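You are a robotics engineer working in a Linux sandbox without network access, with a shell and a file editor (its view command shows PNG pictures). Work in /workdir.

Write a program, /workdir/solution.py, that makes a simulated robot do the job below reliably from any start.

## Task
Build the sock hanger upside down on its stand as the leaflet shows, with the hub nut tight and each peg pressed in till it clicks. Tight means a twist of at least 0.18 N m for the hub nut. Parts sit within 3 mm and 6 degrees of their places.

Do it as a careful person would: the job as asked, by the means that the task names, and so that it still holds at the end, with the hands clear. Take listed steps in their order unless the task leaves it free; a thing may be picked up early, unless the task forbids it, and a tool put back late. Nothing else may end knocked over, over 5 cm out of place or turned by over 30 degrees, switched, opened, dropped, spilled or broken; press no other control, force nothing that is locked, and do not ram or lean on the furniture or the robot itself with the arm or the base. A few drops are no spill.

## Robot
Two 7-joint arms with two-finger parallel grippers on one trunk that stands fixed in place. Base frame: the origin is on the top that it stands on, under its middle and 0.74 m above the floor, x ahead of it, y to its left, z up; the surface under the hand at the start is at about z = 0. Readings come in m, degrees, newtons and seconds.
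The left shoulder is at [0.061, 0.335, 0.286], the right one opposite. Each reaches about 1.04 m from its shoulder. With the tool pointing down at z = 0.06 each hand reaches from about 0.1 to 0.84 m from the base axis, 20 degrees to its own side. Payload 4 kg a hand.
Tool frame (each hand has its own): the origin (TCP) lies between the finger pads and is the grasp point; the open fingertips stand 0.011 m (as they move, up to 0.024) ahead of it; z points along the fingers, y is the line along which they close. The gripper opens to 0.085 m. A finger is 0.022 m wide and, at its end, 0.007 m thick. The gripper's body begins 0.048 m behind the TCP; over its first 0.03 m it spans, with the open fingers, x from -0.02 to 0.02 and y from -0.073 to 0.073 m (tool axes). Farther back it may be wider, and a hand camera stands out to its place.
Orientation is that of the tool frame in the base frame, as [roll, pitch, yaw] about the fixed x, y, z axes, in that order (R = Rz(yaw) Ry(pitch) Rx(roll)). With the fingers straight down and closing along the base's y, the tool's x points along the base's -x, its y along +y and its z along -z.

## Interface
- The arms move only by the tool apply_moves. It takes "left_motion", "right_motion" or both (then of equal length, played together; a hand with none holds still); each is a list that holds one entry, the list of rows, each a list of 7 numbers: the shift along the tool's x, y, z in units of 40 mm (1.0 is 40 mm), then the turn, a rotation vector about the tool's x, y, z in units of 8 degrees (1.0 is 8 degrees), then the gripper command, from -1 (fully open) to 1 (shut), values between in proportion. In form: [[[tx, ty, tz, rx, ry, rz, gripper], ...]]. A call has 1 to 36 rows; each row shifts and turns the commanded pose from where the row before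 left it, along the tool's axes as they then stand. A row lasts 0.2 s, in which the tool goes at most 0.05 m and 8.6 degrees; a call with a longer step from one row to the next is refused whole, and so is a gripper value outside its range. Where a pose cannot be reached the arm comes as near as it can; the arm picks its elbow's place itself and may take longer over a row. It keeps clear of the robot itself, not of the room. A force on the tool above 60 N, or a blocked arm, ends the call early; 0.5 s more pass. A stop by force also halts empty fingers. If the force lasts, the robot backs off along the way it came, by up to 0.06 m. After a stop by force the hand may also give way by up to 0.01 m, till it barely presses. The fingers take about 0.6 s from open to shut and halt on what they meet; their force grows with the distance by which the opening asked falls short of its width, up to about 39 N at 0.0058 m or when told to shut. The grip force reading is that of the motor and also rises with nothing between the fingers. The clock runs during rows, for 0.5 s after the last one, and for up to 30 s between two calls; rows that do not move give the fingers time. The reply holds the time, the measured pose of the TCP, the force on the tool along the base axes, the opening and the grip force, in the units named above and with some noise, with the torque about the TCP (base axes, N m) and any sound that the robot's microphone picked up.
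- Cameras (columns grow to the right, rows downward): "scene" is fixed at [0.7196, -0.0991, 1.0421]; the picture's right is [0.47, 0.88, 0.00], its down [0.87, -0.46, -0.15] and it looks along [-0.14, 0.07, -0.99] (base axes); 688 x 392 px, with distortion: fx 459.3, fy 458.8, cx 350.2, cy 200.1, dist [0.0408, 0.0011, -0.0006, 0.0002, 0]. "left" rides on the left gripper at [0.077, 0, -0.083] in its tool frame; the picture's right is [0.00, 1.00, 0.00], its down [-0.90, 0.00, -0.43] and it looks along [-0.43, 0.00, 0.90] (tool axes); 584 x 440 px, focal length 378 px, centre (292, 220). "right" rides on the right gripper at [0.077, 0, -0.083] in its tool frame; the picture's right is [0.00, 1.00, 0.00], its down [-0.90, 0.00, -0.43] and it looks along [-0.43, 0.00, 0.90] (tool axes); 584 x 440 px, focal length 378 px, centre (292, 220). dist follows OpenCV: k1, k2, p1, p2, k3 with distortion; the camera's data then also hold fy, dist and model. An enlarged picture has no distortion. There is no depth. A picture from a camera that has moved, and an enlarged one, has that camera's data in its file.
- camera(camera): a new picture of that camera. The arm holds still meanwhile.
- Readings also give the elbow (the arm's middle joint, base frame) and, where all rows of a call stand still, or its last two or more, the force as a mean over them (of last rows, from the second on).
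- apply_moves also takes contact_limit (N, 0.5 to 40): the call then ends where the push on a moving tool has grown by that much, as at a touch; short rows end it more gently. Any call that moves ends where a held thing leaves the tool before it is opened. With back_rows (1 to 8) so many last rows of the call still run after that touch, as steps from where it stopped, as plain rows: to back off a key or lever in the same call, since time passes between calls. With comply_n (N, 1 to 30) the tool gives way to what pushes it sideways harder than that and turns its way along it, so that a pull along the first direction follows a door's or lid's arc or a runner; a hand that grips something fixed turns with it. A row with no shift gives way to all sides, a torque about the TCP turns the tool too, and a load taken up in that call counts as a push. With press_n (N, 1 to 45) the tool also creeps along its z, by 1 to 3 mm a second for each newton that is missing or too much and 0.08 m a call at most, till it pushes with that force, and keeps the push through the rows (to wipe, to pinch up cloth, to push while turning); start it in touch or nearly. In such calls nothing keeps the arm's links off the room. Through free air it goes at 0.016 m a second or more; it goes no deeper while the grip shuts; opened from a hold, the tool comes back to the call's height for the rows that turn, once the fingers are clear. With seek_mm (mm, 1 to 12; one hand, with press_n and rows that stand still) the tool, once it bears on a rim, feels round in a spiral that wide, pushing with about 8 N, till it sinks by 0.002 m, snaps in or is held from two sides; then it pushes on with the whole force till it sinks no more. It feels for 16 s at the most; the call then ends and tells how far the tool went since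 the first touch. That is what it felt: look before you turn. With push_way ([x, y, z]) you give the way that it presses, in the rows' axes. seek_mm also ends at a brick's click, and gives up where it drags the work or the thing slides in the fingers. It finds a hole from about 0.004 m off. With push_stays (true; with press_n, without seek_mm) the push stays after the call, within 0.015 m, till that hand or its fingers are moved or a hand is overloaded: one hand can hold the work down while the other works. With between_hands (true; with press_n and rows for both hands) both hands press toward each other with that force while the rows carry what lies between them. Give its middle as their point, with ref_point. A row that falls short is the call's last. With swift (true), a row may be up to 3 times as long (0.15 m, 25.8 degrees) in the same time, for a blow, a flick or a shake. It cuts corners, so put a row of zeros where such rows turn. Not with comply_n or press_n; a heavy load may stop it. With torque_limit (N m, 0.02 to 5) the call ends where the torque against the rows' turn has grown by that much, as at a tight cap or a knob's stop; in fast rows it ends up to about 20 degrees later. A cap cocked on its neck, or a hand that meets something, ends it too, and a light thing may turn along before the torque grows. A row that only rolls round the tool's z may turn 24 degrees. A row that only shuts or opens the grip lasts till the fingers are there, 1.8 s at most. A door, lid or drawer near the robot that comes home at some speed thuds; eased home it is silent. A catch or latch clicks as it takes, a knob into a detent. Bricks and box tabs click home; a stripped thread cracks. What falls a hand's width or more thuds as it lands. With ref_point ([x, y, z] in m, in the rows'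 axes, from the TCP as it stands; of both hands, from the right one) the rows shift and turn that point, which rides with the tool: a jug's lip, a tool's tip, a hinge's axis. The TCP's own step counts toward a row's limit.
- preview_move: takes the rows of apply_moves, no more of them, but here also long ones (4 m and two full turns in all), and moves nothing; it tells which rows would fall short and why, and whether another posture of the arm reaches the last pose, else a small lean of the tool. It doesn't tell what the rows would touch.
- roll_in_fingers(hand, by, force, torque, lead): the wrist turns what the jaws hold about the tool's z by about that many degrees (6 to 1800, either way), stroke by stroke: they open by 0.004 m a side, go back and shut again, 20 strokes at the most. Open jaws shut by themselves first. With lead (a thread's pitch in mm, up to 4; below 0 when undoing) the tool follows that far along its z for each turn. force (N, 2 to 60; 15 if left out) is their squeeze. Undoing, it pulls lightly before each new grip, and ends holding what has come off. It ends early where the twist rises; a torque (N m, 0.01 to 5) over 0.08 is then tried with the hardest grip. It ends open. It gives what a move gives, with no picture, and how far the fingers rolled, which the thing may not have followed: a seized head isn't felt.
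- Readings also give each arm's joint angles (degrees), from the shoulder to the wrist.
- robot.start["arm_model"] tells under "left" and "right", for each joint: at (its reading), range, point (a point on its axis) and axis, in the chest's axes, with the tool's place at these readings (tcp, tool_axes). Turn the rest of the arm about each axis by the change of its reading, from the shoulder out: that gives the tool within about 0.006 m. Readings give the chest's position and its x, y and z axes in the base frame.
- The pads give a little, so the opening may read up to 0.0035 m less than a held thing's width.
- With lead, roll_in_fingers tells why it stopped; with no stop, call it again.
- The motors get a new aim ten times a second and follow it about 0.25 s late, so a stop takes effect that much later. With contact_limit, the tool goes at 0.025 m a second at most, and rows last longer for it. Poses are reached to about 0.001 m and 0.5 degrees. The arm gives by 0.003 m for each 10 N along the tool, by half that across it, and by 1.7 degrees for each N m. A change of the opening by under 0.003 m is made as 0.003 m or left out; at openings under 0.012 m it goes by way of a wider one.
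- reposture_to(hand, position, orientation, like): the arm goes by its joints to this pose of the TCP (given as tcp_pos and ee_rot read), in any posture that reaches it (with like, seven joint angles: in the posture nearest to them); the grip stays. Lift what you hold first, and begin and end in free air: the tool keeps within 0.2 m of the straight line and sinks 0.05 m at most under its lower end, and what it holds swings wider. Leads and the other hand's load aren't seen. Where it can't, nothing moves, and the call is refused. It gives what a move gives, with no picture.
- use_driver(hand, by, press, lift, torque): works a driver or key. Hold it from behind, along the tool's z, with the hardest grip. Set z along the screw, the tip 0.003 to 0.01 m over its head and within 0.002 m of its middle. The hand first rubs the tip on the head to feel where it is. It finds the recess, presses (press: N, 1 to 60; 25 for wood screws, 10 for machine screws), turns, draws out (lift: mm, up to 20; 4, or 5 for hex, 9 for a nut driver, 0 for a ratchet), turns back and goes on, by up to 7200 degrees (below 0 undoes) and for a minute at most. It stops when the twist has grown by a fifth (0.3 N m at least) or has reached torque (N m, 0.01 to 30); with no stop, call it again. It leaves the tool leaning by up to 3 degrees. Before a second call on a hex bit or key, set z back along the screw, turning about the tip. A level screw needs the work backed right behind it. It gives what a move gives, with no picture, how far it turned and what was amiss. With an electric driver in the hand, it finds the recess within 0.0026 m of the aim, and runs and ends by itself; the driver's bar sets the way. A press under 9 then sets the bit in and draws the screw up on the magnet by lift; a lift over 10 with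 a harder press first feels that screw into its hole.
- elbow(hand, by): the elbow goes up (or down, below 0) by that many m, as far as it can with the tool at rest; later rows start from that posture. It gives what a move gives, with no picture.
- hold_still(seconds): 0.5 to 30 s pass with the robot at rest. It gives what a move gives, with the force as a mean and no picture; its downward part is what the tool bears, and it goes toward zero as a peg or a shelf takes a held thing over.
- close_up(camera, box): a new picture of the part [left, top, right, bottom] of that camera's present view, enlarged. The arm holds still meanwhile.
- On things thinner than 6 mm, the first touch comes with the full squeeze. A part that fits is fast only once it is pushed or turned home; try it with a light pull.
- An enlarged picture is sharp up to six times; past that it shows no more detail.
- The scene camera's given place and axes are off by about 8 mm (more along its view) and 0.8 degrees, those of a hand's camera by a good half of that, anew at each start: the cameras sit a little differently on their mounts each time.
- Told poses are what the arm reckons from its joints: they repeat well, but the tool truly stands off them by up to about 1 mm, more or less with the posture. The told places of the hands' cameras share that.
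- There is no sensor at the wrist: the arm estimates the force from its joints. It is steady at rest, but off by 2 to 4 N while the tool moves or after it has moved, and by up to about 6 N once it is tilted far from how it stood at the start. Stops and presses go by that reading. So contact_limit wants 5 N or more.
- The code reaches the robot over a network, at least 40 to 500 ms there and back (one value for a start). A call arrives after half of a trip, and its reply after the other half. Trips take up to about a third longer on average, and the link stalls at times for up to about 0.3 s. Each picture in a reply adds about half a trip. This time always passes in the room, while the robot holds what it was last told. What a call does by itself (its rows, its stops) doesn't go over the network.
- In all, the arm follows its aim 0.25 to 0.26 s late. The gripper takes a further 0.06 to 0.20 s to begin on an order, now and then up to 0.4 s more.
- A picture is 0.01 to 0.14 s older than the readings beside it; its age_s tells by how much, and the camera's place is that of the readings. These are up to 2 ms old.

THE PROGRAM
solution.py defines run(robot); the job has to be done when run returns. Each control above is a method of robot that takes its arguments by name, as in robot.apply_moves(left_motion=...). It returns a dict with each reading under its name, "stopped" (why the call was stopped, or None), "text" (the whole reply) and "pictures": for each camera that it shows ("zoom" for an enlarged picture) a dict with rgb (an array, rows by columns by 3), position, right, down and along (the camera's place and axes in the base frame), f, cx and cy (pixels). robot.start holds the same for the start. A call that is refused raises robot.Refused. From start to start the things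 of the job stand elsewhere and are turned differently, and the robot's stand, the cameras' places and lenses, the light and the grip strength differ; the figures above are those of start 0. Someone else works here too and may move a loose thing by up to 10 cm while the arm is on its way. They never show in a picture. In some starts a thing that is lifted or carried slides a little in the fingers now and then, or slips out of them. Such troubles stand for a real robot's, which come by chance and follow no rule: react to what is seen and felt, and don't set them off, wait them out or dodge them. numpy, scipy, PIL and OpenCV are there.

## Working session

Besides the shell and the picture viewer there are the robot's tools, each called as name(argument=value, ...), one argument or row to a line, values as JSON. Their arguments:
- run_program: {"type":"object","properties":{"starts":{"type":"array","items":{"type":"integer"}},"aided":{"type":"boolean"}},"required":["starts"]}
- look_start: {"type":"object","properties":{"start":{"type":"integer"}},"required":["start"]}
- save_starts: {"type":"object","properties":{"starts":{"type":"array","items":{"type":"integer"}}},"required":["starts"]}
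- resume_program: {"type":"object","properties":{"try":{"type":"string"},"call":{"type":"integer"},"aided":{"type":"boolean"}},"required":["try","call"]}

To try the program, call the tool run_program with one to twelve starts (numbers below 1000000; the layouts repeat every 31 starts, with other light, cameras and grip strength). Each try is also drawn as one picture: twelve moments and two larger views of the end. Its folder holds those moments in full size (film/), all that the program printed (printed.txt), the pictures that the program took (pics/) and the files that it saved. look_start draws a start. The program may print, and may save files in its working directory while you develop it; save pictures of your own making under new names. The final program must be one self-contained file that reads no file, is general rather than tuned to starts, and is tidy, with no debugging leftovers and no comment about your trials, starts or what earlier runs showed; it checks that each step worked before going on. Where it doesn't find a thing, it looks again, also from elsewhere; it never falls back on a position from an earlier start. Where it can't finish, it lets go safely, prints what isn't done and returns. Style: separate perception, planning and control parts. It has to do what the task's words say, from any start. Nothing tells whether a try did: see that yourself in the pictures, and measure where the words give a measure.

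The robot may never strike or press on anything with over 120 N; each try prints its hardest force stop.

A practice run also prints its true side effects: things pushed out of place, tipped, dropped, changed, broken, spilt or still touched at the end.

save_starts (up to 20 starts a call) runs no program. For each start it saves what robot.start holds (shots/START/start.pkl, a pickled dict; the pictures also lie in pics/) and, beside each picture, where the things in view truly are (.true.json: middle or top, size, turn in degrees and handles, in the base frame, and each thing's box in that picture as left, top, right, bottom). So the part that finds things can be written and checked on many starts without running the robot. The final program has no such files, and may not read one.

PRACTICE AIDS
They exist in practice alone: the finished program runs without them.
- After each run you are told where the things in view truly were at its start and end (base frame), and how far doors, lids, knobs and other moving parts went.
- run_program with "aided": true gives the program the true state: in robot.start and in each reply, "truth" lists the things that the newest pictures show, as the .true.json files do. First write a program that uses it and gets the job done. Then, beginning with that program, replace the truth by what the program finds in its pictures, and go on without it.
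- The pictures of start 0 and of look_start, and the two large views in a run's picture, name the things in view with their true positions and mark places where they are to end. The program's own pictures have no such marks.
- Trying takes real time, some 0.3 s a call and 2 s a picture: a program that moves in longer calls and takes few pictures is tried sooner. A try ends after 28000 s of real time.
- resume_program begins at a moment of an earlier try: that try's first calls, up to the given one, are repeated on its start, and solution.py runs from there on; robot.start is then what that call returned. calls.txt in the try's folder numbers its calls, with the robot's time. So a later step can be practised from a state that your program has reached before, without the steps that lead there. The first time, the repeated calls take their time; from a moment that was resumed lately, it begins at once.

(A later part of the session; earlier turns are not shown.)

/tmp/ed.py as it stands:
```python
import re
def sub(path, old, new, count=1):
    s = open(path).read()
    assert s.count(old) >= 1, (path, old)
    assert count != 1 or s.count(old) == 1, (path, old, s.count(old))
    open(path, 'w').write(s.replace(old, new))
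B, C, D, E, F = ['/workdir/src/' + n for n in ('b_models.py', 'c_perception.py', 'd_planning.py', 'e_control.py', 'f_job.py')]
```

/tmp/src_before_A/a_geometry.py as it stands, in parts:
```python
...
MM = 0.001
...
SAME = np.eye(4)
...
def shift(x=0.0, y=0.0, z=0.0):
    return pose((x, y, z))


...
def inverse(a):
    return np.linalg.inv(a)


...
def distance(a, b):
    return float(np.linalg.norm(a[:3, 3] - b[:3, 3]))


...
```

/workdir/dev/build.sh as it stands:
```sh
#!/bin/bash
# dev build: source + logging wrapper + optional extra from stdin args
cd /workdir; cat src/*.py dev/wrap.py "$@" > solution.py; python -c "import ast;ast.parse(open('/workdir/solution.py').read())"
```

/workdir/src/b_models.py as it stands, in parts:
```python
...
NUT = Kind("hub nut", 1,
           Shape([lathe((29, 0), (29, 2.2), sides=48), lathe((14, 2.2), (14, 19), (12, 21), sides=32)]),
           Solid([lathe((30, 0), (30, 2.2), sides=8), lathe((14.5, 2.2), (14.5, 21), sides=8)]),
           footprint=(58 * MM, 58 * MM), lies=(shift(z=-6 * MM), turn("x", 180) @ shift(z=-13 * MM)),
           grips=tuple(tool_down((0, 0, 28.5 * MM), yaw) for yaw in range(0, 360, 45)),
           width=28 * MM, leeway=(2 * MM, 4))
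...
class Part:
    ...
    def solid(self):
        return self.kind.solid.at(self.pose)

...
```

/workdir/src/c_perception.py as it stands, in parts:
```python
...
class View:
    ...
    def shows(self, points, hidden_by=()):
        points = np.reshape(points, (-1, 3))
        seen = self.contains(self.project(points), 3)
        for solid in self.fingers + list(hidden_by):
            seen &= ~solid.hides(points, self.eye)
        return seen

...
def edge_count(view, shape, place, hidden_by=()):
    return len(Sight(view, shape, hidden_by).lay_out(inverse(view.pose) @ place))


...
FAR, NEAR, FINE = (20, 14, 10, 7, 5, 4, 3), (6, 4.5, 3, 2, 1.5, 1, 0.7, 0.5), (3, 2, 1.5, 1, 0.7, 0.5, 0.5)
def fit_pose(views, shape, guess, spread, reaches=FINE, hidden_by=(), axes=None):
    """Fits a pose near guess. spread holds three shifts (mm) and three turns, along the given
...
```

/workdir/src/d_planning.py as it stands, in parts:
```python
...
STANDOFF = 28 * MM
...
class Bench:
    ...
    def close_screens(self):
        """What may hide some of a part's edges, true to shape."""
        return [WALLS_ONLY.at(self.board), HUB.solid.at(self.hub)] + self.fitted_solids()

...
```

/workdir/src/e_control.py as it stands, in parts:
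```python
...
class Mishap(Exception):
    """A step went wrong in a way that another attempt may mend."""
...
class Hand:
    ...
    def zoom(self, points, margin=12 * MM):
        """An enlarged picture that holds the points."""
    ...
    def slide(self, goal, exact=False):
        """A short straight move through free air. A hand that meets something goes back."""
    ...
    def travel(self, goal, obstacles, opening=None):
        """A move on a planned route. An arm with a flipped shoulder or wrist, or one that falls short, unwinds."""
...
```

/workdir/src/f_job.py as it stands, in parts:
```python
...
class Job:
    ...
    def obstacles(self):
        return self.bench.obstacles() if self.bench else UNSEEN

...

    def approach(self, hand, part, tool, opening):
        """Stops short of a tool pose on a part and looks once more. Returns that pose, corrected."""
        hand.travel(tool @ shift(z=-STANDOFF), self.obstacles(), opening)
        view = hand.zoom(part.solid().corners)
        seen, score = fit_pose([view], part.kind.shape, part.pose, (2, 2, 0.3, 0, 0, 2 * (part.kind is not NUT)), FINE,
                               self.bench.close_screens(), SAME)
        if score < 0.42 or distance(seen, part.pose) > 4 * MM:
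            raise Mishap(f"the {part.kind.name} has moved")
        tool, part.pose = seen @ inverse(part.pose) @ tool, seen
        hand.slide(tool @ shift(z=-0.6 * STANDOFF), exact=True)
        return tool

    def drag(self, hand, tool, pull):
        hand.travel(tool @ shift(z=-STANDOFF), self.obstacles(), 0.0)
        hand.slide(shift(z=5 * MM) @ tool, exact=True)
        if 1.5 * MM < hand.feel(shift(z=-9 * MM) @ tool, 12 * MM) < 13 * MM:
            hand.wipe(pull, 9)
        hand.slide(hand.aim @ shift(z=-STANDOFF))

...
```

```bash
cd /workdir; cat > /tmp/e2.py <<'EOF'
exec(open('/tmp/ed.py').read())
old=open(F).read(); a=old.index('    def approach('); b=old.index('    def drag(')
open(F,'w').write(old[:a]+'''    def approach(self, hand, part, tool, opening):
        """Stops short of a tool pose on a part and looks once more, if it shows. Returns that pose, corrected."""
        shape, screens = part.kind.shape, self.bench.close_screens()
        hand.travel(tool @ shift(z=-STANDOFF), self.obstacles(), opening)
        view = hand.zoom(part.solid().corners)
        if edge_count(view, shape, part.pose, screens) > 0.3 * edge_count(view, shape, part.pose) + 40:
            spread = (2, 2, 0.3, 0, 0, 2 * (part.kind is not NUT))
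            seen, score = fit_pose([view], shape, part.pose, spread, FINE, screens, SAME)
            if score < 0.42 or distance(seen, part.pose) > 4 * MM:
                self.failed_grasps.append(tool)
                raise Mishap(f"the {part.kind.name} has moved")
            tool, part.pose = seen @ inverse(part.pose) @ tool, seen
        hand.slide(tool @ shift(z=-0.6 * STANDOFF), exact=True)
        return tool

'''+old[b:])
EOF
python /tmp/e2.py; python dev/lint.py; dev/build.sh
```

```text
unused top ['run']
unused def run
unused local start_nut {'_index'}
long []
```

run_program(
  starts=[20,21,22,23,18],
)

```text
start 20: the program ran to its end; ended at 1151 s after 509 calls; force stops 0; side effects: none; picture: runs/025_start20/film.png
truly, at the start (base frame, m): hanger arm middle [0.582, -0.178, 0.018], turned 102.0 degrees; hanger arm middle [0.514, -0.296, 0.018], turned 105.0 degrees; hanger arm middle [0.469, -0.137, 0.018], turned -91.0 degrees; hanger arm middle [0.397, -0.285, 0.018], turned 147.0 degrees; swivel peg middle [0.559, 0.133, 0.019], turned -17.0 degrees; swivel peg middle [0.463, 0.076, 0.019], turned -59.0 degrees; swivel peg middle [0.408, 0.21, 0.019], turned 180.0 degrees; swivel peg middle [0.609, 0.083, 0.019], turned 88.0 degrees; swivel peg middle [0.406, 0.087, 0.019], turned 45.0 degrees; swivel peg middle [0.365, 0.3, 0.019], turned -168.0 degrees; swivel peg middle [0.629, 0.2, 0.019], turned -100.0 degrees; swivel peg middle [0.496, 0.284, 0.019], turned -10.0 degrees; hub nut middle [0.658, -0.157, 0.023], turned -18.0 degrees; sock hanger leaflet middle [0.187, 0.057, 0.133], turned 90.0 degrees; hanger hub middle [0.505, -0.01, 0.055], turned 135.0 degrees; hanger work board middle [0.505, -0.01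, 0.038], turned 90.0 degrees
truly, at the end (base frame, m): hanger arm middle [0.455, 0.041, 0.082], turned 134.0 degrees; hanger arm middle [0.556, -0.059, 0.082], turned -44.0 degrees; hanger arm middle [0.454, -0.061, 0.082], turned -134.0 degrees; hanger arm middle [0.554, 0.041, 0.082], turned 45.0 degrees; swivel peg middle [0.457, 0.039, 0.113], turned 137.0 degrees; swivel peg middle [0.422, 0.075, 0.113], turned 135.0 degrees; swivel peg middle [0.552, 0.039, 0.113], turned -134.0 degrees; swivel peg middle [0.589, -0.092, 0.113], turned 136.0 degrees; swivel peg middle [0.457, -0.058, 0.113], turned 46.0 degrees; swivel peg middle [0.587, 0.075, 0.113], turned -134.0 degrees; swivel peg middle [0.553, -0.057, 0.113], turned 136.0 degrees; swivel peg middle [0.422, -0.094, 0.113], turned 46.0 degrees; hub nut middle [0.504, -0.01, 0.098], turned -68.0 degrees
[112 253s] Fitted arm 1 of 4.
[130 290s] Fitted arm 2 of 4.
[150 326s] Fitted arm 3 of 4.
[170 362s] Fitted arm 4 of 4.
[191 446s] Fitted hub nut 1 of 1.
[209 582s] The hub nut is tight.
[260 681s] Fitted yellow peg 1 of 4.
[305 764s] Fitted yellow peg 2 of 4.
[334 817s] Fitted yellow peg 3 of 4.
[363 870s] Fitted yellow peg 4 of 4.
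[393 921s] Fitted red peg 1 of 4.
[424 980s] Fitted red peg 2 of 4.
[455 1053s] Fitted red peg 3 of 4.
[488 1112s] Fitted red peg 4 of 4.
[509 1151s] The sock hanger is built.
calls 509, t 1151, cpu 103

start 21: the program ran to its end; ended at 880 s after 492 calls; force stops 0; side effects: none; picture: runs/025_start21/film.png
truly, at the start (base frame, m): hanger arm middle [0.598, -0.158, 0.018], turned 67.0 degrees; hanger arm middle [0.656, -0.188, 0.018], turned -88.0 degrees; hanger arm middle [0.555, -0.302, 0.018], turned 76.0 degrees; hanger arm middle [0.473, -0.256, 0.018], turned -100.0 degrees; swivel peg middle [0.661, -0.066, 0.019], turned 159.0 degrees; swivel peg middle [0.658, 0.202, 0.019], turned 38.0 degrees; swivel peg middle [0.439, 0.11, 0.019], turned -150.0 degrees; swivel peg middle [0.595, 0.285, 0.019], turned -43.0 degrees; swivel peg middle [0.397, -0.082, 0.019], turned -103.0 degrees; swivel peg middle [0.431, 0.268, 0.019], turned -177.0 degrees; swivel peg middle [0.603, 0.006, 0.019], turned -169.0 degrees; swivel peg middle [0.392, 0.299, 0.019], turned -34.0 degrees; hub nut middle [0.523, -0.134, 0.023], turned -1.0 degrees; hanger hub middle [0.505, -0.01, 0.055], turned 135.0 degrees; sock hanger leaflet middle [0.166, 0.016, 0.133], turned 88.0 degrees; hanger work board middle [0.505, -0.01, 0.038], turned 90.0 degrees
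truly, at the end (base frame, m): hanger arm middle [0.454, 0.04, 0.082], turned 135.0 degrees; hanger arm middle [0.454, -0.061, 0.082], turned -135.0 degrees; hanger arm middle [0.555, -0.061, 0.082], turned -44.0 degrees; hanger arm middle [0.554, 0.04, 0.082], turned 46.0 degrees; swivel peg middle [0.457, -0.059, 0.113], turned -136.0 degrees; swivel peg middle [0.421, 0.073, 0.113], turned 135.0 degrees; swivel peg middle [0.457, 0.038, 0.113], turned 135.0 degrees; swivel peg middle [0.422, -0.094, 0.113], turned 45.0 degrees; swivel peg middle [0.553, -0.058, 0.113], turned 135.0 degrees; swivel peg middle [0.589, -0.093, 0.113], turned 135.0 degrees; swivel peg middle [0.552, 0.038, 0.113], turned -134.0 degrees; swivel peg middle [0.587, 0.074, 0.113], turned 47.0 degrees; hub nut middle [0.505, -0.01, 0.098], turned -46.0 degrees
[88 149s] Fitted arm 1 of 4.
[109 184s] Fitted arm 2 of 4.
[127 212s] Fitted arm 3 of 4.
[146 239s] Fitted arm 4 of 4.
[165 314s] Fitted hub nut 1 of 1.
[182 434s] The hub nut is tight.
[241 524s] Fitted yellow peg 1 of 4.
[246 532s] Trying again: the yellow peg has moved.
[275 571s] Fitted yellow peg 2 of 4.
[321 634s] Fitted yellow peg 3 of 4.
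[355 683s] Fitted yellow peg 4 of 4.
[386 727s] Fitted red peg 1 of 4.
[419 773s] Fitted red peg 2 of 4.
[449 818s] Fitted red peg 3 of 4.
[480 861s] Fitted red peg 4 of 4.
[492 880s] The sock hanger is built.
calls 492, t 880, cpu 99

start 22: the program ran to its end; ended at 1010 s after 511 calls; force stops 0; side effects: none; picture: runs/025_start22/film.png
truly, at the start (base frame, m): hanger arm middle [0.499, -0.251, 0.018], turned 91.0 degrees; hanger arm middle [0.68, -0.173, 0.014], turned -79.0 degrees; hanger arm middle [0.46, -0.219, 0.018], turned 90.0 degrees; hanger arm middle [0.376, -0.267, 0.018], turned -9.0 degrees; swivel peg middle [0.635, 0.028, 0.019], turned -93.0 degrees; swivel peg middle [0.414, 0.125, 0.019], turned -81.0 degrees; swivel peg middle [0.558, 0.303, 0.019], turned 132.0 degrees; swivel peg middle [0.665, 0.096, 0.019], turned 41.0 degrees; swivel peg middle [0.614, 0.309, 0.019], turned 60.0 degrees; swivel peg middle [0.508, 0.316, 0.019], turned 169.0 degrees; swivel peg middle [0.572, 0.114, 0.019], turned 149.0 degrees; swivel peg middle [0.405, 0.268, 0.019], turned 3.0 degrees; hub nut middle [0.486, 0.108, 0.023], turned 73.0 degrees; sock hanger leaflet middle [0.192, -0.05, 0.133], turned 91.0 degrees; hanger hub middle [0.505, -0.01, 0.055], turned 135.0 degrees; hanger work board middle [0.505, -0.01, 0.038], turned 90.0 degrees
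truly, at the end (base frame, m): hanger arm middle [0.454, 0.042, 0.082], turned 134.0 degrees; hanger arm middle [0.555, 0.04, 0.082], turned 44.0 degrees; hanger arm middle [0.453, -0.059, 0.082], turned -137.0 degrees; hanger arm middle [0.555, -0.061, 0.082], turned -45.0 degrees; swivel peg middle [0.456, -0.057, 0.113], turned 44.0 degrees; swivel peg middle [0.422, 0.075, 0.113], turned 134.0 degrees; swivel peg middle [0.554, 0.038, 0.113], turned 44.0 degrees; swivel peg middle [0.42, -0.091, 0.113], turned -137.0 degrees; swivel peg middle [0.457, 0.039, 0.113], turned 135.0 degrees; swivel peg middle [0.589, 0.073, 0.113], turned 44.0 degrees; swivel peg middle [0.553, -0.058, 0.113], turned 135.0 degrees; swivel peg middle [0.588, -0.093, 0.113], turned 135.0 degrees; hub nut middle [0.504, -0.01, 0.098], turned -58.0 degrees
[62 110s] Fitted arm 1 of 4.
[82 134s] Fitted arm 2 of 4.
[104 171s] Fitted arm 3 of 4.
[108 177s] Trying again: no loose arm lies where one was expected.
[115 196s] Trying again: no loose arm lies where one was expected.
[119 210s] Trying again: no loose arm lies where one was expected.
[126 234s] Trying again: no loose arm lies where one was expected.
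[136 273s] Trying again: the arm needs another grip.
[162 313s] Fitted arm 4 of 4.
[184 405s] Fitted hub nut 1 of 1.
[203 533s] The hub nut is tight.
[258 626s] Fitted yellow peg 1 of 4.
[289 672s] Fitted yellow peg 2 of 4.
[319 722s] Fitted yellow peg 3 of 4.
[326 738s] Trying again: the yellow peg has moved.
[360 791s] Fitted yellow peg 4 of 4.
[392 835s] Fitted red peg 1 of 4.
[421 880s] Fitted red peg 2 of 4.
[450 926s] Fitted red peg 3 of 4.
[481 972s] Fitted red peg 4 of 4.
[511 1010s] The sock hanger is built.
calls 511, t 1010, cpu 173

start 23: the program ran to its end; ended at 942 s after 530 calls; force stops 0; side effects: none; picture: runs/025_start23/film.png
truly, at the start (base frame, m): hanger arm middle [0.653, 0.042, 0.018], turned -95.0 degrees; hanger arm middle [0.44, -0.176, 0.018], turned -174.0 degrees; hanger arm middle [0.46, -0.084, 0.018], turned 59.0 degrees; hanger arm middle [0.652, -0.101, 0.018], turned -38.0 degrees; swivel peg middle [0.417, 0.116, 0.019], turned -94.0 degrees; swivel peg middle [0.609, 0.202, 0.019], turned 8.0 degrees; swivel peg middle [0.425, 0.061, 0.019], turned 42.0 degrees; swivel peg middle [0.59, 0.394, 0.019], turned 19.0 degrees; swivel peg middle [0.495, 0.239, 0.019], turned -26.0 degrees; swivel peg middle [0.345, 0.346, 0.019], turned 72.0 degrees; swivel peg middle [0.656, 0.29, 0.019], turned -141.0 degrees; swivel peg middle [0.475, 0.394, 0.019], turned 129.0 degrees; hub nut middle [0.377, -0.015, 0.023], turned -88.0 degrees; hanger hub middle [0.505, 0.09, 0.055], turned 135.0 degrees; hanger work board middle [0.505, 0.09, 0.038], turned 90.0 degrees; sock hanger leaflet middle [0.172, 0.033, 0.133], turned 91.0 degrees
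truly, at the end (base frame, m): hanger arm middle [0.556, 0.039, 0.082], turned -45.0 degrees; hanger arm middle [0.556, 0.14, 0.082], turned 45.0 degrees; hanger arm middle [0.456, 0.141, 0.082], turned 134.0 degrees; hanger arm middle [0.455, 0.039, 0.082], turned -135.0 degrees; swivel peg middle [0.554, 0.137, 0.113], turned -136.0 degrees; swivel peg middle [0.423, 0.174, 0.113], turned 134.0 degrees; swivel peg middle [0.458, 0.042, 0.113], turned -136.0 degrees; swivel peg middle [0.423, 0.006, 0.113], turned 46.0 degrees; swivel peg middle [0.553, 0.041, 0.113], turned 135.0 degrees; swivel peg middle [0.589, 0.173, 0.113], turned -135.0 degrees; swivel peg middle [0.458, 0.138, 0.113], turned 136.0 degrees; swivel peg middle [0.588, 0.006, 0.113], turned 135.0 degrees; hub nut middle [0.505, 0.089, 0.098], turned -169.0 degrees; hanger hub middle [0.505, 0.089, 0.055], turned 134.0 degrees
[126 215s] Fitted arm 1 of 4.
[145 251s] Fitted arm 2 of 4.
[164 274s] Fitted arm 3 of 4.
[185 303s] Fitted arm 4 of 4.
[208 377s] Fitted hub nut 1 of 1.
[224 494s] The hub nut is tight.
[277 574s] Fitted yellow peg 1 of 4.
[307 620s] Fitted yellow peg 2 of 4.
[320 637s] Trying again: the yellow peg needs another grip.
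[355 691s] Fitted yellow peg 3 of 4.
[385 731s] Fitted yellow peg 4 of 4.
[416 776s] Fitted red peg 1 of 4.
[446 823s] Fitted red peg 2 of 4.
[479 871s] Fitted red peg 3 of 4.
[508 913s] Fitted red peg 4 of 4.
[530 942s] The sock hanger is built.
calls 530, t 942, cpu 101

start 18: the program ran to its end; ended at 1119 s after 503 calls; force stops 0; side effects: none; picture: runs/025_start18/film.png
truly, at the start (base frame, m): hanger arm middle [0.625, -0.122, 0.018], turned 8.0 degrees; hanger arm middle [0.47, -0.023, 0.018], turned -168.0 degrees; hanger arm middle [0.37, -0.025, 0.018], turned -98.0 degrees; hanger arm middle [0.514, -0.123, 0.018], turned 96.0 degrees; swivel peg middle [0.419, 0.146, 0.019], turned -53.0 degrees; swivel peg middle [0.579, 0.246, 0.019], turned -14.0 degrees; swivel peg middle [0.686, 0.306, 0.015], turned -3.0 degrees; swivel peg middle [0.571, 0.382, 0.019], turned -32.0 degrees; swivel peg middle [0.506, 0.229, 0.019], turned -100.0 degrees; swivel peg middle [0.52, 0.436, 0.019], turned 154.0 degrees; swivel peg middle [0.432, 0.311, 0.019], turned -179.0 degrees; swivel peg middle [0.363, 0.398, 0.019], turned 159.0 degrees; hub nut middle [0.651, 0.23, 0.023], turned -167.0 degrees; sock hanger leaflet middle [0.21, -0.041, 0.133], turned 88.0 degrees; hanger hub middle [0.505, 0.09, 0.055], turned 135.0 degrees; hanger work board middle [0.505, 0.09, 0.038], turned 90.0 degrees
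truly, at the end (base frame, m): hanger arm middle [0.555, 0.14, 0.082], turned 45.0 degrees; hanger arm middle [0.454, 0.038, 0.082], turned -135.0 degrees; hanger arm middle [0.454, 0.14, 0.082], turned 135.0 degrees; hanger arm middle [0.555, 0.039, 0.082], turned -45.0 degrees; swivel peg middle [0.457, 0.041, 0.113], turned -135.0 degrees; swivel peg middle [0.588, 0.006, 0.113], turned 135.0 degrees; swivel peg middle [0.552, 0.042, 0.113], turned 134.0 degrees; swivel peg middle [0.423, 0.006, 0.113], turned 45.0 degrees; swivel peg middle [0.456, 0.138, 0.113], turned 136.0 degrees; swivel peg middle [0.421, 0.173, 0.113], turned 135.0 degrees; swivel peg middle [0.553, 0.137, 0.112], turned -134.0 degrees; swivel peg middle [0.589, 0.172, 0.113], turned -134.0 degrees; hub nut middle [0.505, 0.09, 0.098], turned 101.0 degrees; hanger hub middle [0.505, 0.09, 0.055], turned 135.0 degrees
[30 64s] Trying again: the fingers missed the yellow peg.
[100 216s] Fitted arm 1 of 4.
[133 275s] Fitted arm 2 of 4.
[151 311s] Fitted arm 3 of 4.
[168 344s] Fitted arm 4 of 4.
[191 433s] Fitted hub nut 1 of 1.
[207 557s] The hub nut is tight.
[259 654s] Fitted yellow peg 1 of 4.
[290 715s] Fitted yellow peg 2 of 4.
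[320 771s] Fitted yellow peg 3 of 4.
[331 793s] Trying again: the yellow peg needs another grip.
[365 858s] Fitted yellow peg 4 of 4.
[396 916s] Fitted red peg 1 of 4.
[429 979s] Fitted red peg 2 of 4.
[462 1042s] Fitted red peg 3 of 4.
[492 1096s] Fitted red peg 4 of 4.
[503 1119s] The sock hanger is built.
calls 503, t 1119, cpu 91
```

```bash
cd /workdir; dev/tr 025_start22 104 137 170 | grep -v "# [LR] mv" | head -70; cd dev; python rp.py 025_start22 107 108 115 119 126 130
```

```text
104 170.9 # close_up left box=(0, 0, 573, 432)
104 170.9 fit_pose -> (<550.8 -63.2 83.8 y-50.1 t1>, 0.9339)
104 170.9 lay_arm -> True
104 170.9 PRINT Fitted arm 3 of 4.
104 170.9 fit (arm, 3)
105 174.2 inspect (right, arm<681.3 -171.5 19.7 y101.9 t0> s0.82)
107 177.4 # camera right
107 177.4 fit_pose -> (<505.4 -9.2 0.5 y90.0 t0>, 0.7314)
107 177.4 find_parts -> (arm<681.3 -171.3 19.5 y102.0 t0> s0.84)
108 177.4 # close_up right box=(110, 48, 463, 315)
108 177.4 locate -> arm<681.0 -172.9 12.2 y-78.8 t22> s0.90
108 177.4 PRINT Trying again: no loose arm lies where one was expected.
108 177.4 fit (arm, 3)
108 177.4 search (arm)
108 177.4 take_stock ()
110 188.6 # camera right
110 188.6 fit_pose -> (<506.2 -9.3 0.3 y90.0 t0>, 0.8292)
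110 188.6 take_stock -> 
112 191.7 # camera scene
112 191.7 fit_pose -> (<514.9 -3.5 7.5 y89.4 t1>, 0.4981)
112 191.7 find_parts -> (15)
112 191.7 find_parts -> (arm<646.2 -125.1 90.1 y102.0 t0> s0.54, yellow<611.9 34.9 90.2 y-96.0 t87> s0.76)
112 191.7 inspect (right, arm<682.2 -197.1 19.1 y102.0 t0> s0.81)
114 196.0 # camera right
114 196.0 fit_pose -> (<505.7 -9.2 0.3 y89.9 t0>, 0.715)
114 196.0 find_parts -> (arm<681.5 -171.4 19.3 y101.9 t0> s0.86)
115 196.0 # close_up right box=(109, 48, 463, 314)
115 196.0 locate -> arm<689.0 -213.3 13.3 y101.1 t22> s0.62
115 196.0 PRINT Trying again: no loose arm lies where one was expected.
115 196.0 fit (arm, 3)
116 206.6 inspect (left, arm<432.1 -87.2 19.1 y-144.0 t0> s0.72)
118 210.4 # camera left
118 210.4 fit_pose -> (<505.7 -9.1 0.4 y90.1 t0>, 0.8681)
118 210.4 find_parts -> ()
119 210.4 # close_up left box=(109, 51, 452, 309)
119 210.4 locate -> arm<432.2 -88.5 16.6 y132.9 t73> s0.41
119 210.4 locate -> arm<428.5 41.8 23.0 y44.7 t88> s0.42
119 210.4 find_parts -> ()
119 210.4 PRINT Trying again: no loose arm lies where one was expected.
119 210.4 fit (arm, 3)
119 210.4 search (arm)
119 210.4 take_stock ()
121 226.6 # camera left
121 226.6 fit_pose -> (<506.5 -8.8 0.4 y90.1 t0>, 0.8812)
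121 226.6 take_stock -> 
123 230.0 # camera scene
123 230.0 fit_pose -> (<515.0 -3.5 7.5 y89.4 t1>, 0.5007)
123 230.0 find_parts -> (14)
123 230.0 find_parts -> (arm<294.0 -58.7 90.4 y114.0 t0> s0.38, yellow<568.1 92.5 90.5 y150.0 t87> s0.67, yellow<250.0 -89.1 90.5 y-168.0 t87> s0.37, red<447.4 101.4 90.5
123 230.0 inspect (right, arm<432.0 -86.6 19.4 y-144.0 t0> s0.73)
125 234.4 # camera right
125 234.4 fit_pose -> (<506.2 -8.8 0.4 y89.9 t0>, 0.8438)
125 234.4 find_parts -> ()
126 234.4 # close_up right box=(105, 42, 461, 311)
126 234.4 locate -> arm<425.7 -86.3 8.7 y-146.9 t2> s0.24
126 234.4 locate -> arm<450.2 19.8 23.7 y45.2 t87> s0.42
126 234.4 find_parts -> ()
126 234.4 PRINT Trying again: no loose arm lies where one was expected.
126 234.4 fit (arm, 3)
127 250.5 inspect (left, arm<682.1 -196.4 19.4 y102.0 t0> s0.81)
129 254.9 # camera left
129 254.9 fit_pose -> (<505.3 -8.9 0.3 y90.0 t0>, 0.671)
129 254.9 find_parts -> (arm<681.2 -170.9 19.3 y102.0 t0> s0.82)
130 254.9 # close_up left box=(103, 49, 469, 325)
130 254.9 locate -> hub nut<699.1 -311.5 0.6 y89.8 t0> s0.21
130 254.9 locate -> arm<680.1 -172.9 18.2 y-78.5 t22> s0.82
130 254.9 inspect -> arm<680.1 -172.9 18.2 y-78.5 t22> s0.82
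130 254.9 pick (left, arm<680.1 -172.9 18.2 y-78.5 t22> s0.82)
130 254.9 plan_grasp -> Grasp(<674.5 -140.1 40.3 y-77.3 t22> o34 w20 c8.6)
130 254.9 approach (left, arm<680.1 -172.9 18.2 y-78.5 t22> s0.82, <674.5 -140.1 40.3 y-77.3 t22>, 0.034)
```

View /workdir/pics/m.png

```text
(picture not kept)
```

```bash
cd /workdir; dev/tr 025_start22 162 216 150 | grep -v "# [LR] mv[0-9]* +" | head -90
```

```text
162 313.1 # close_up right box=(0, 0, 584, 440)
162 313.1 fit_pose -> (<560.5 36.3 83.0 y39.8 t0>, 0.9339)
162 313.1 lay_arm -> True
162 313.1 PRINT Fitted arm 4 of 4.
162 313.1 check_the_arms ()
164 317.5 # camera right
164 317.5 fit_pose -> (<505.2 -9.5 76.5 y130.2 t0>, 0.6541)
164 317.5 fit_pose -> (<505.8 -9.7 76.5 y127.6 t0>, 0.5657)
164 317.5 fit_pose -> (<505.3 -9.5 76.5 y131.1 t0>, 0.7118)
164 317.5 fit_pose -> (<505.2 -9.5 76.6 y130.0 t0>, 0.6559)
164 317.5 fit_pose -> (<459.2 46.0 82.7 y130.1 t1>, 0.8866)
164 317.5 fit_pose -> (<449.8 -55.5 82.1 y-140.3 t0>, 0.8377)
164 317.5 fit_pose -> (<551.0 -63.8 83.0 y-50.4 t0>, 0.8771)
164 317.5 fit_pose -> (<560.5 36.5 82.5 y39.8 t1>, 0.9101)
164 317.5 check_the_arms -> True
164 317.5 fit (hub nut, 0)
165 320.5 inspect (left, hub nut<487.9 83.4 13.4 y90.0 t0> s0.89)
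167 323.3 # camera left
167 323.3 fit_pose -> (<506.1 -8.7 0.6 y90.0 t0>, 0.7091)
167 323.3 find_parts -> (hub nut<488.1 109.3 13.6 y90.0 t0> s0.67, yellow<564.4 120.3 19.7 y150.0 t87> s0.69, red<411.7 125.2 19.7 y102.0 t87> s0.82, 
168 323.3 # close_up left box=(139, 75, 418, 286)
168 323.3 locate -> yellow<557.3 99.4 20.5 y-29.0 t87> s0.12
168 323.3 locate -> red<414.2 126.1 19.9 y98.1 t86> s0.91
168 323.3 locate -> hub nut<486.5 108.7 12.7 y90.0 t0> s0.70
168 323.3 inspect -> hub nut<486.5 108.7 12.7 y90.0 t0> s0.70
168 323.3 pick (left, hub nut<486.5 108.7 12.7 y90.0 t0> s0.70)
168 323.3 plan_grasp -> Grasp(<486.4 108.7 41.2 y30.0 t0> o42 w28 c0.2)
168 323.3 approach (left, hub nut<486.5 108.7 12.7 y90.0 t0> s0.70, <486.4 108.7 41.2 y30.0 t0>, 0.042)
170 339.5 # close_up left box=(151, 141, 407, 334)
170 339.5 fit_pose -> (<486.0 108.3 12.9 y90.0 t0>, 0.5691)
171 340.6 approach -> <486.0 108.3 41.5 y30.0 t0>
172 342.0 # L mv2 cl=6 +1.4s <486.2 107.6 40.7 y29.9 t0> g41.8 F[-1, 0, -2] q43,44,24,99,-26,42,-35 
172 342.0 feel -> -0.0007511
173 343.5 shut_on -> True
174 344.4 line_up (left, 0)
176 347.7 # close_up left box=(101, 107, 455, 373)
176 347.7 fit_load -> (Load(hub nut [-0.1, -0.6, 27.3, 155.9, -89.9, -0.7] w28), 0.6375)
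176 347.7 fit_pose -> (<505.4 -9.9 76.6 y130.2 t0>, 0.5866)
176 347.7 fit_pose -> (<506.2 -10.2 76.5 y127.1 t0>, 0.4912)
176 347.7 fit_pose -> (<506.1 -10.2 76.5 y133.3 t0>, 0.4472)
176 347.7 fit_pose -> (<505.4 -10.0 76.6 y130.1 t0>, 0.5674)
176 347.7 line_up -> <505.4 -10.6 115.9 y-34.9 t0>
176 347.7 start_nut (left, 0, <505.4 -10.6 115.9 y-34.9 t0>)
180 354.2 # L mv2 cl=6 +1.4s <505.3 -10.5 123.0 y-34.8 t0> g28.1 F[0, -1, -1] q44,44,12,76,-9,61,4 stopped=stopped in row 2 (left hand): the force on 
180 354.2 feel -> 0.004063
181 403.1 # L roll_in_fingers by=720 torque=0.4 lead=1.25 +48.9s <505.2 -10.3 122.3 y144.9 t1> g42.1 F[0, 0, -3] q15,52,-45,76,38,68,152 fingers rolle
181 403.1 screw -> 
181 403.1 nut_on_stud (left)
184 405.0 # close_up left box=(150, 140, 400, 329)
184 405.0 fit_pose -> (<505.1 -9.0 94.0 y130.1 t0>, 0.6652)
184 405.0 nut_on_stud -> hub nut<505.1 -9.0 94.0 y130.1 t0> s0.67
184 405.0 start_nut -> True
184 405.0 PRINT Fitted hub nut 1 of 1.
184 405.0 tighten_nut ()
188 412.4 # L mv2 cl=6 +1.5s <505.3 -9.6 122.2 y-94.8 t0> g42.1 F[0, -1, 0] q28,45,-18,77,14,60,47 
188 412.4 feel -> -0.0003372
189 471.4 # L roll_in_fingers by=720 torque=0.4 lead=1.25 +59.0s <504.5 -10.1 122.1 y-95.3 t1> g40.7 F[0, -1, 0] q27,45,-19,78,16,60,46 fingers rolled
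189 471.4 screw -> 
189 471.4 nut_on_stud (left)
192 473.3 # close_up left box=(151, 136, 408, 330)
192 473.3 fit_pose -> (<505.1 -10.3 91.5 y130.1 t0>, 0.7137)
192 473.3 nut_on_stud -> hub nut<505.1 -10.3 91.5 y130.1 t0> s0.71
197 478.9 # L mv2 cl=6 +1.5s <504.0 -9.7 119.7 y-94.8 t0> g41.8 F[0, 0, -3] q27,45,-19,77,16,60,46 
197 478.9 feel -> -0.0003421
198 528.2 # L roll_in_fingers by=720 torque=0.4 lead=1.25 +49.3s <505.1 -9.7 120.9 y-109.3 t0> g40.7 F[1, 0, -2] q25,46,-23,77,19,61,58 stopped=the tw
198 528.2 screw -> the twist at the wrist rose to the torque asked for
199 529.3 shut_on -> True
200 530.6 # L mv13 torque_limit=0.4 +1.3s <505.1 -9.8 121.0 y-112.1 t0> g27.4 F[-2, -1, -4] q24,46,-24,77,20,61,61 stopped=stopped in row 4 (left hand
200 530.6 turn_against -> True
200 530.6 nut_on_stud (left)
203 532.7 # close_up left box=(156, 143, 404, 330)
203 532.7 fit_pose -> (<504.8 -9.8 89.9 y130.1 t0>, 0.7061)
203 532.7 nut_on_stud -> hub nut<504.8 -9.8 89.9 y130.1 t0> s0.71
203 532.7 PRINT The hub nut is tight.
203 532.7 straighten ()
205 534.3 # camera left
205 534.3 fit_pose -> (<458.9 45.5 82.5 y129.6 t0>, 0.9725)
205 534.3 fit_pose -> (<449.7 -55.3 82.5 y-140.1 t0>, 0.9928)
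205 534.3 fit_pose -> (<551.9 -64.5 82.5 y-49.3 t0>, 0.9637)
205 534.3 fit_pose -> (<559.9 35.9 82.5 y39.8 t0>, 0.9298)
208 538.1 # L mv2 cl=6 +1.5s <504.2 -10.0 118.4 y-95.0 t0> g42.5 F[-1, -2, -1] q26,46,-20,77,16,60,46 
208 538.1 feel -> 6.26e-06
209 539.7 shut_on -> True
210 540.9 # L mv3 torque_limit=0.15 +1.2s <504.1 -10.4 118.8 y-90.1 t0> g27.7 F[0, 0, -1] q27,45,-19,77,15,60,42 
210 540.9 turn_against -> False
214 544.0 # camera left
214 544.0 fit_pose -> (<453.5 41.4 82.5 y134.5 t0>, 0.757)
214 544.0 fit_pose -> (<452.9 -59.7 82.5 y-135.2 t0>, 0.9537)
214 544.0 fit_pose -> (<555.6 -60.1 82.5 y-44.3 t0>, 0.9928)
214 544.0 fit_pose -> (<554.9 40.8 82.6 y44.7 t0>, 0.9607)
```

```bash
cd /workdir; dev/tr 025_start22 216 520 120 | grep "fit_pose -> (<4[45].\.. -[56].\.. 8\|PRINT\|straighten\|set_upright\|turn_against\|press ->" | head -60; dev/tr 025_start22 481 520 150 | grep -v "# [LR] mv[0-9]* +" | tail -50
```

```text
255 623.9 press -> True
258 626.0 PRINT Fitted yellow peg 1 of 4.
286 669.7 press -> True
289 671.6 PRINT Fitted yellow peg 2 of 4.
311 713.3 fit_pose -> (<453.3 -59.7 82.6 y-135.4 t0>, 0.9815)
316 719.8 press -> True
319 721.9 fit_pose -> (<452.1 -58.9 82.6 y-136.2 t0>, 0.9645)
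319 721.9 PRINT Fitted yellow peg 3 of 4.
326 738.1 PRINT Trying again: the yellow peg has moved.
357 788.7 press -> True
360 791.3 PRINT Fitted yellow peg 4 of 4.
388 831.6 press -> True
392 834.9 PRINT Fitted red peg 1 of 4.
418 877.1 press -> True
421 879.5 PRINT Fitted red peg 2 of 4.
441 917.4 fit_pose -> (<452.8 -58.5 82.7 y-136.7 t0>, 0.9783)
447 924.6 press -> True
450 926.5 fit_pose -> (<452.9 -58.6 82.7 y-137.0 t0>, 0.9911)
450 926.5 PRINT Fitted red peg 3 of 4.
478 970.0 press -> True
481 972.1 PRINT Fitted red peg 4 of 4.
483 975.3 set_upright (right, red<423.5 75.0 113.8 y137.6 t4> s0.79, 0)
491 984.4 set_upright -> True
495 989.2 fit_pose -> (<453.4 -59.6 82.6 y-136.6 t0>, 0.8713)
497 992.5 set_upright (right, yellow<553.6 -58.9 113.2 y-41.0 t3> s0.78, 2)
504 1000.1 set_upright -> True
508 1004.4 straighten ()
510 1006.8 fit_pose -> (<452.4 -59.1 82.6 y-136.3 t0>, 0.6029)
511 1009.5 PRINT The sock hanger is built.
483 975.3 fit_standing_peg -> red<423.5 75.0 113.8 y137.6 t4> s0.79
483 975.3 leaning_pegs -> (red<423.5 75.0 113.8 y137.6 t4> s0.79)
483 975.3 set_upright (right, red<423.5 75.0 113.8 y137.6 t4> s0.79, 0)
488 981.3 # R mv2 cl=6 +1.3s <422.7 76.5 161.3 y44.1 t0> g33.1 F[0, 1, 0] q78,49,59,80,-42,75,27 
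488 981.3 feel -> -0.0005103
489 982.5 shut_on -> True
491 984.4 set_upright -> True
491 984.4 leaning_pegs (right, 0)
493 985.9 # close_up right box=(83, 78, 480, 378)
493 985.9 fit_pose -> (<454.1 42.2 82.6 y134.0 t0>, 0.8406)
493 985.9 fit_standing_peg -> yellow<457.1 40.9 113.8 y128.7 t2> s0.79
493 985.9 fit_standing_peg -> red<421.6 76.1 113.8 y135.4 t1> s0.86
493 985.9 leaning_pegs -> ()
493 985.9 leaning_pegs (right, 1)
495 989.2 # close_up right box=(84, 81, 479, 379)
495 989.2 fit_pose -> (<453.4 -59.6 82.6 y-136.6 t0>, 0.8713)
495 989.2 fit_standing_peg -> yellow<456.2 -56.9 113.2 y-140.3 t1> s0.78
495 989.2 fit_standing_peg -> red<419.9 -91.0 113.1 y-132.5 t1> s0.80
495 989.2 leaning_pegs -> ()
495 989.2 leaning_pegs (right, 2)
497 992.5 # close_up right box=(83, 79, 482, 380)
497 992.5 fit_pose -> (<554.9 -60.2 82.6 y-44.9 t0>, 0.7475)
497 992.5 fit_standing_peg -> yellow<553.6 -58.9 113.2 y-41.0 t3> s0.78
497 992.5 fit_standing_peg -> red<588.1 -92.3 113.1 y-49.0 t1> s0.82
497 992.5 leaning_pegs -> (yellow<553.6 -58.9 113.2 y-41.0 t3> s0.78)
497 992.5 set_upright (right, yellow<553.6 -58.9 113.2 y-41.0 t3> s0.78, 2)
501 997.0 # R mv2 cl=6 +1.3s <553.5 -57.7 161.9 y45.3 t0> g33.1 F[-1, 2, 2] q56,50,57,75,-41,76,45 
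501 997.0 feel -> 0.0002077
502 998.2 shut_on -> True
504 1000.1 set_upright -> True
504 1000.1 leaning_pegs (right, 2)
506 1001.1 # close_up right box=(84, 81, 479, 379)
506 1001.1 fit_pose -> (<555.0 -60.0 82.6 y-44.7 t0>, 0.7913)
506 1001.1 fit_standing_peg -> yellow<552.8 -57.3 113.8 y-40.1 t1> s0.79
506 1001.1 fit_standing_peg -> red<588.4 -91.8 113.8 y-49.0 t1> s0.82
506 1001.1 leaning_pegs -> ()
506 1001.1 leaning_pegs (right, 3)
508 1004.4 # close_up right box=(84, 80, 479, 378)
508 1004.4 fit_pose -> (<555.6 40.1 82.6 y44.3 t0>, 0.7911)
508 1004.4 fit_standing_peg -> yellow<554.0 38.6 113.2 y48.7 t2> s0.80
508 1004.4 fit_standing_peg -> red<589.4 73.1 113.3 y40.5 t2> s0.82
508 1004.4 leaning_pegs -> ()
508 1004.4 straighten ()
510 1006.8 # camera right
510 1006.8 fit_pose -> (<454.6 41.9 82.6 y134.1 t0>, 0.9649)
510 1006.8 fit_pose -> (<452.4 -59.1 82.6 y-136.3 t0>, 0.6029)
510 1006.8 fit_pose -> (<555.9 -60.5 82.6 y-44.4 t0>, 0.6403)
510 1006.8 fit_pose -> (<555.3 40.4 82.6 y44.4 t0>, 0.9429)
510 1006.8 check_the_pegs -> True
511 1009.5 PRINT The sock hanger is built.
```

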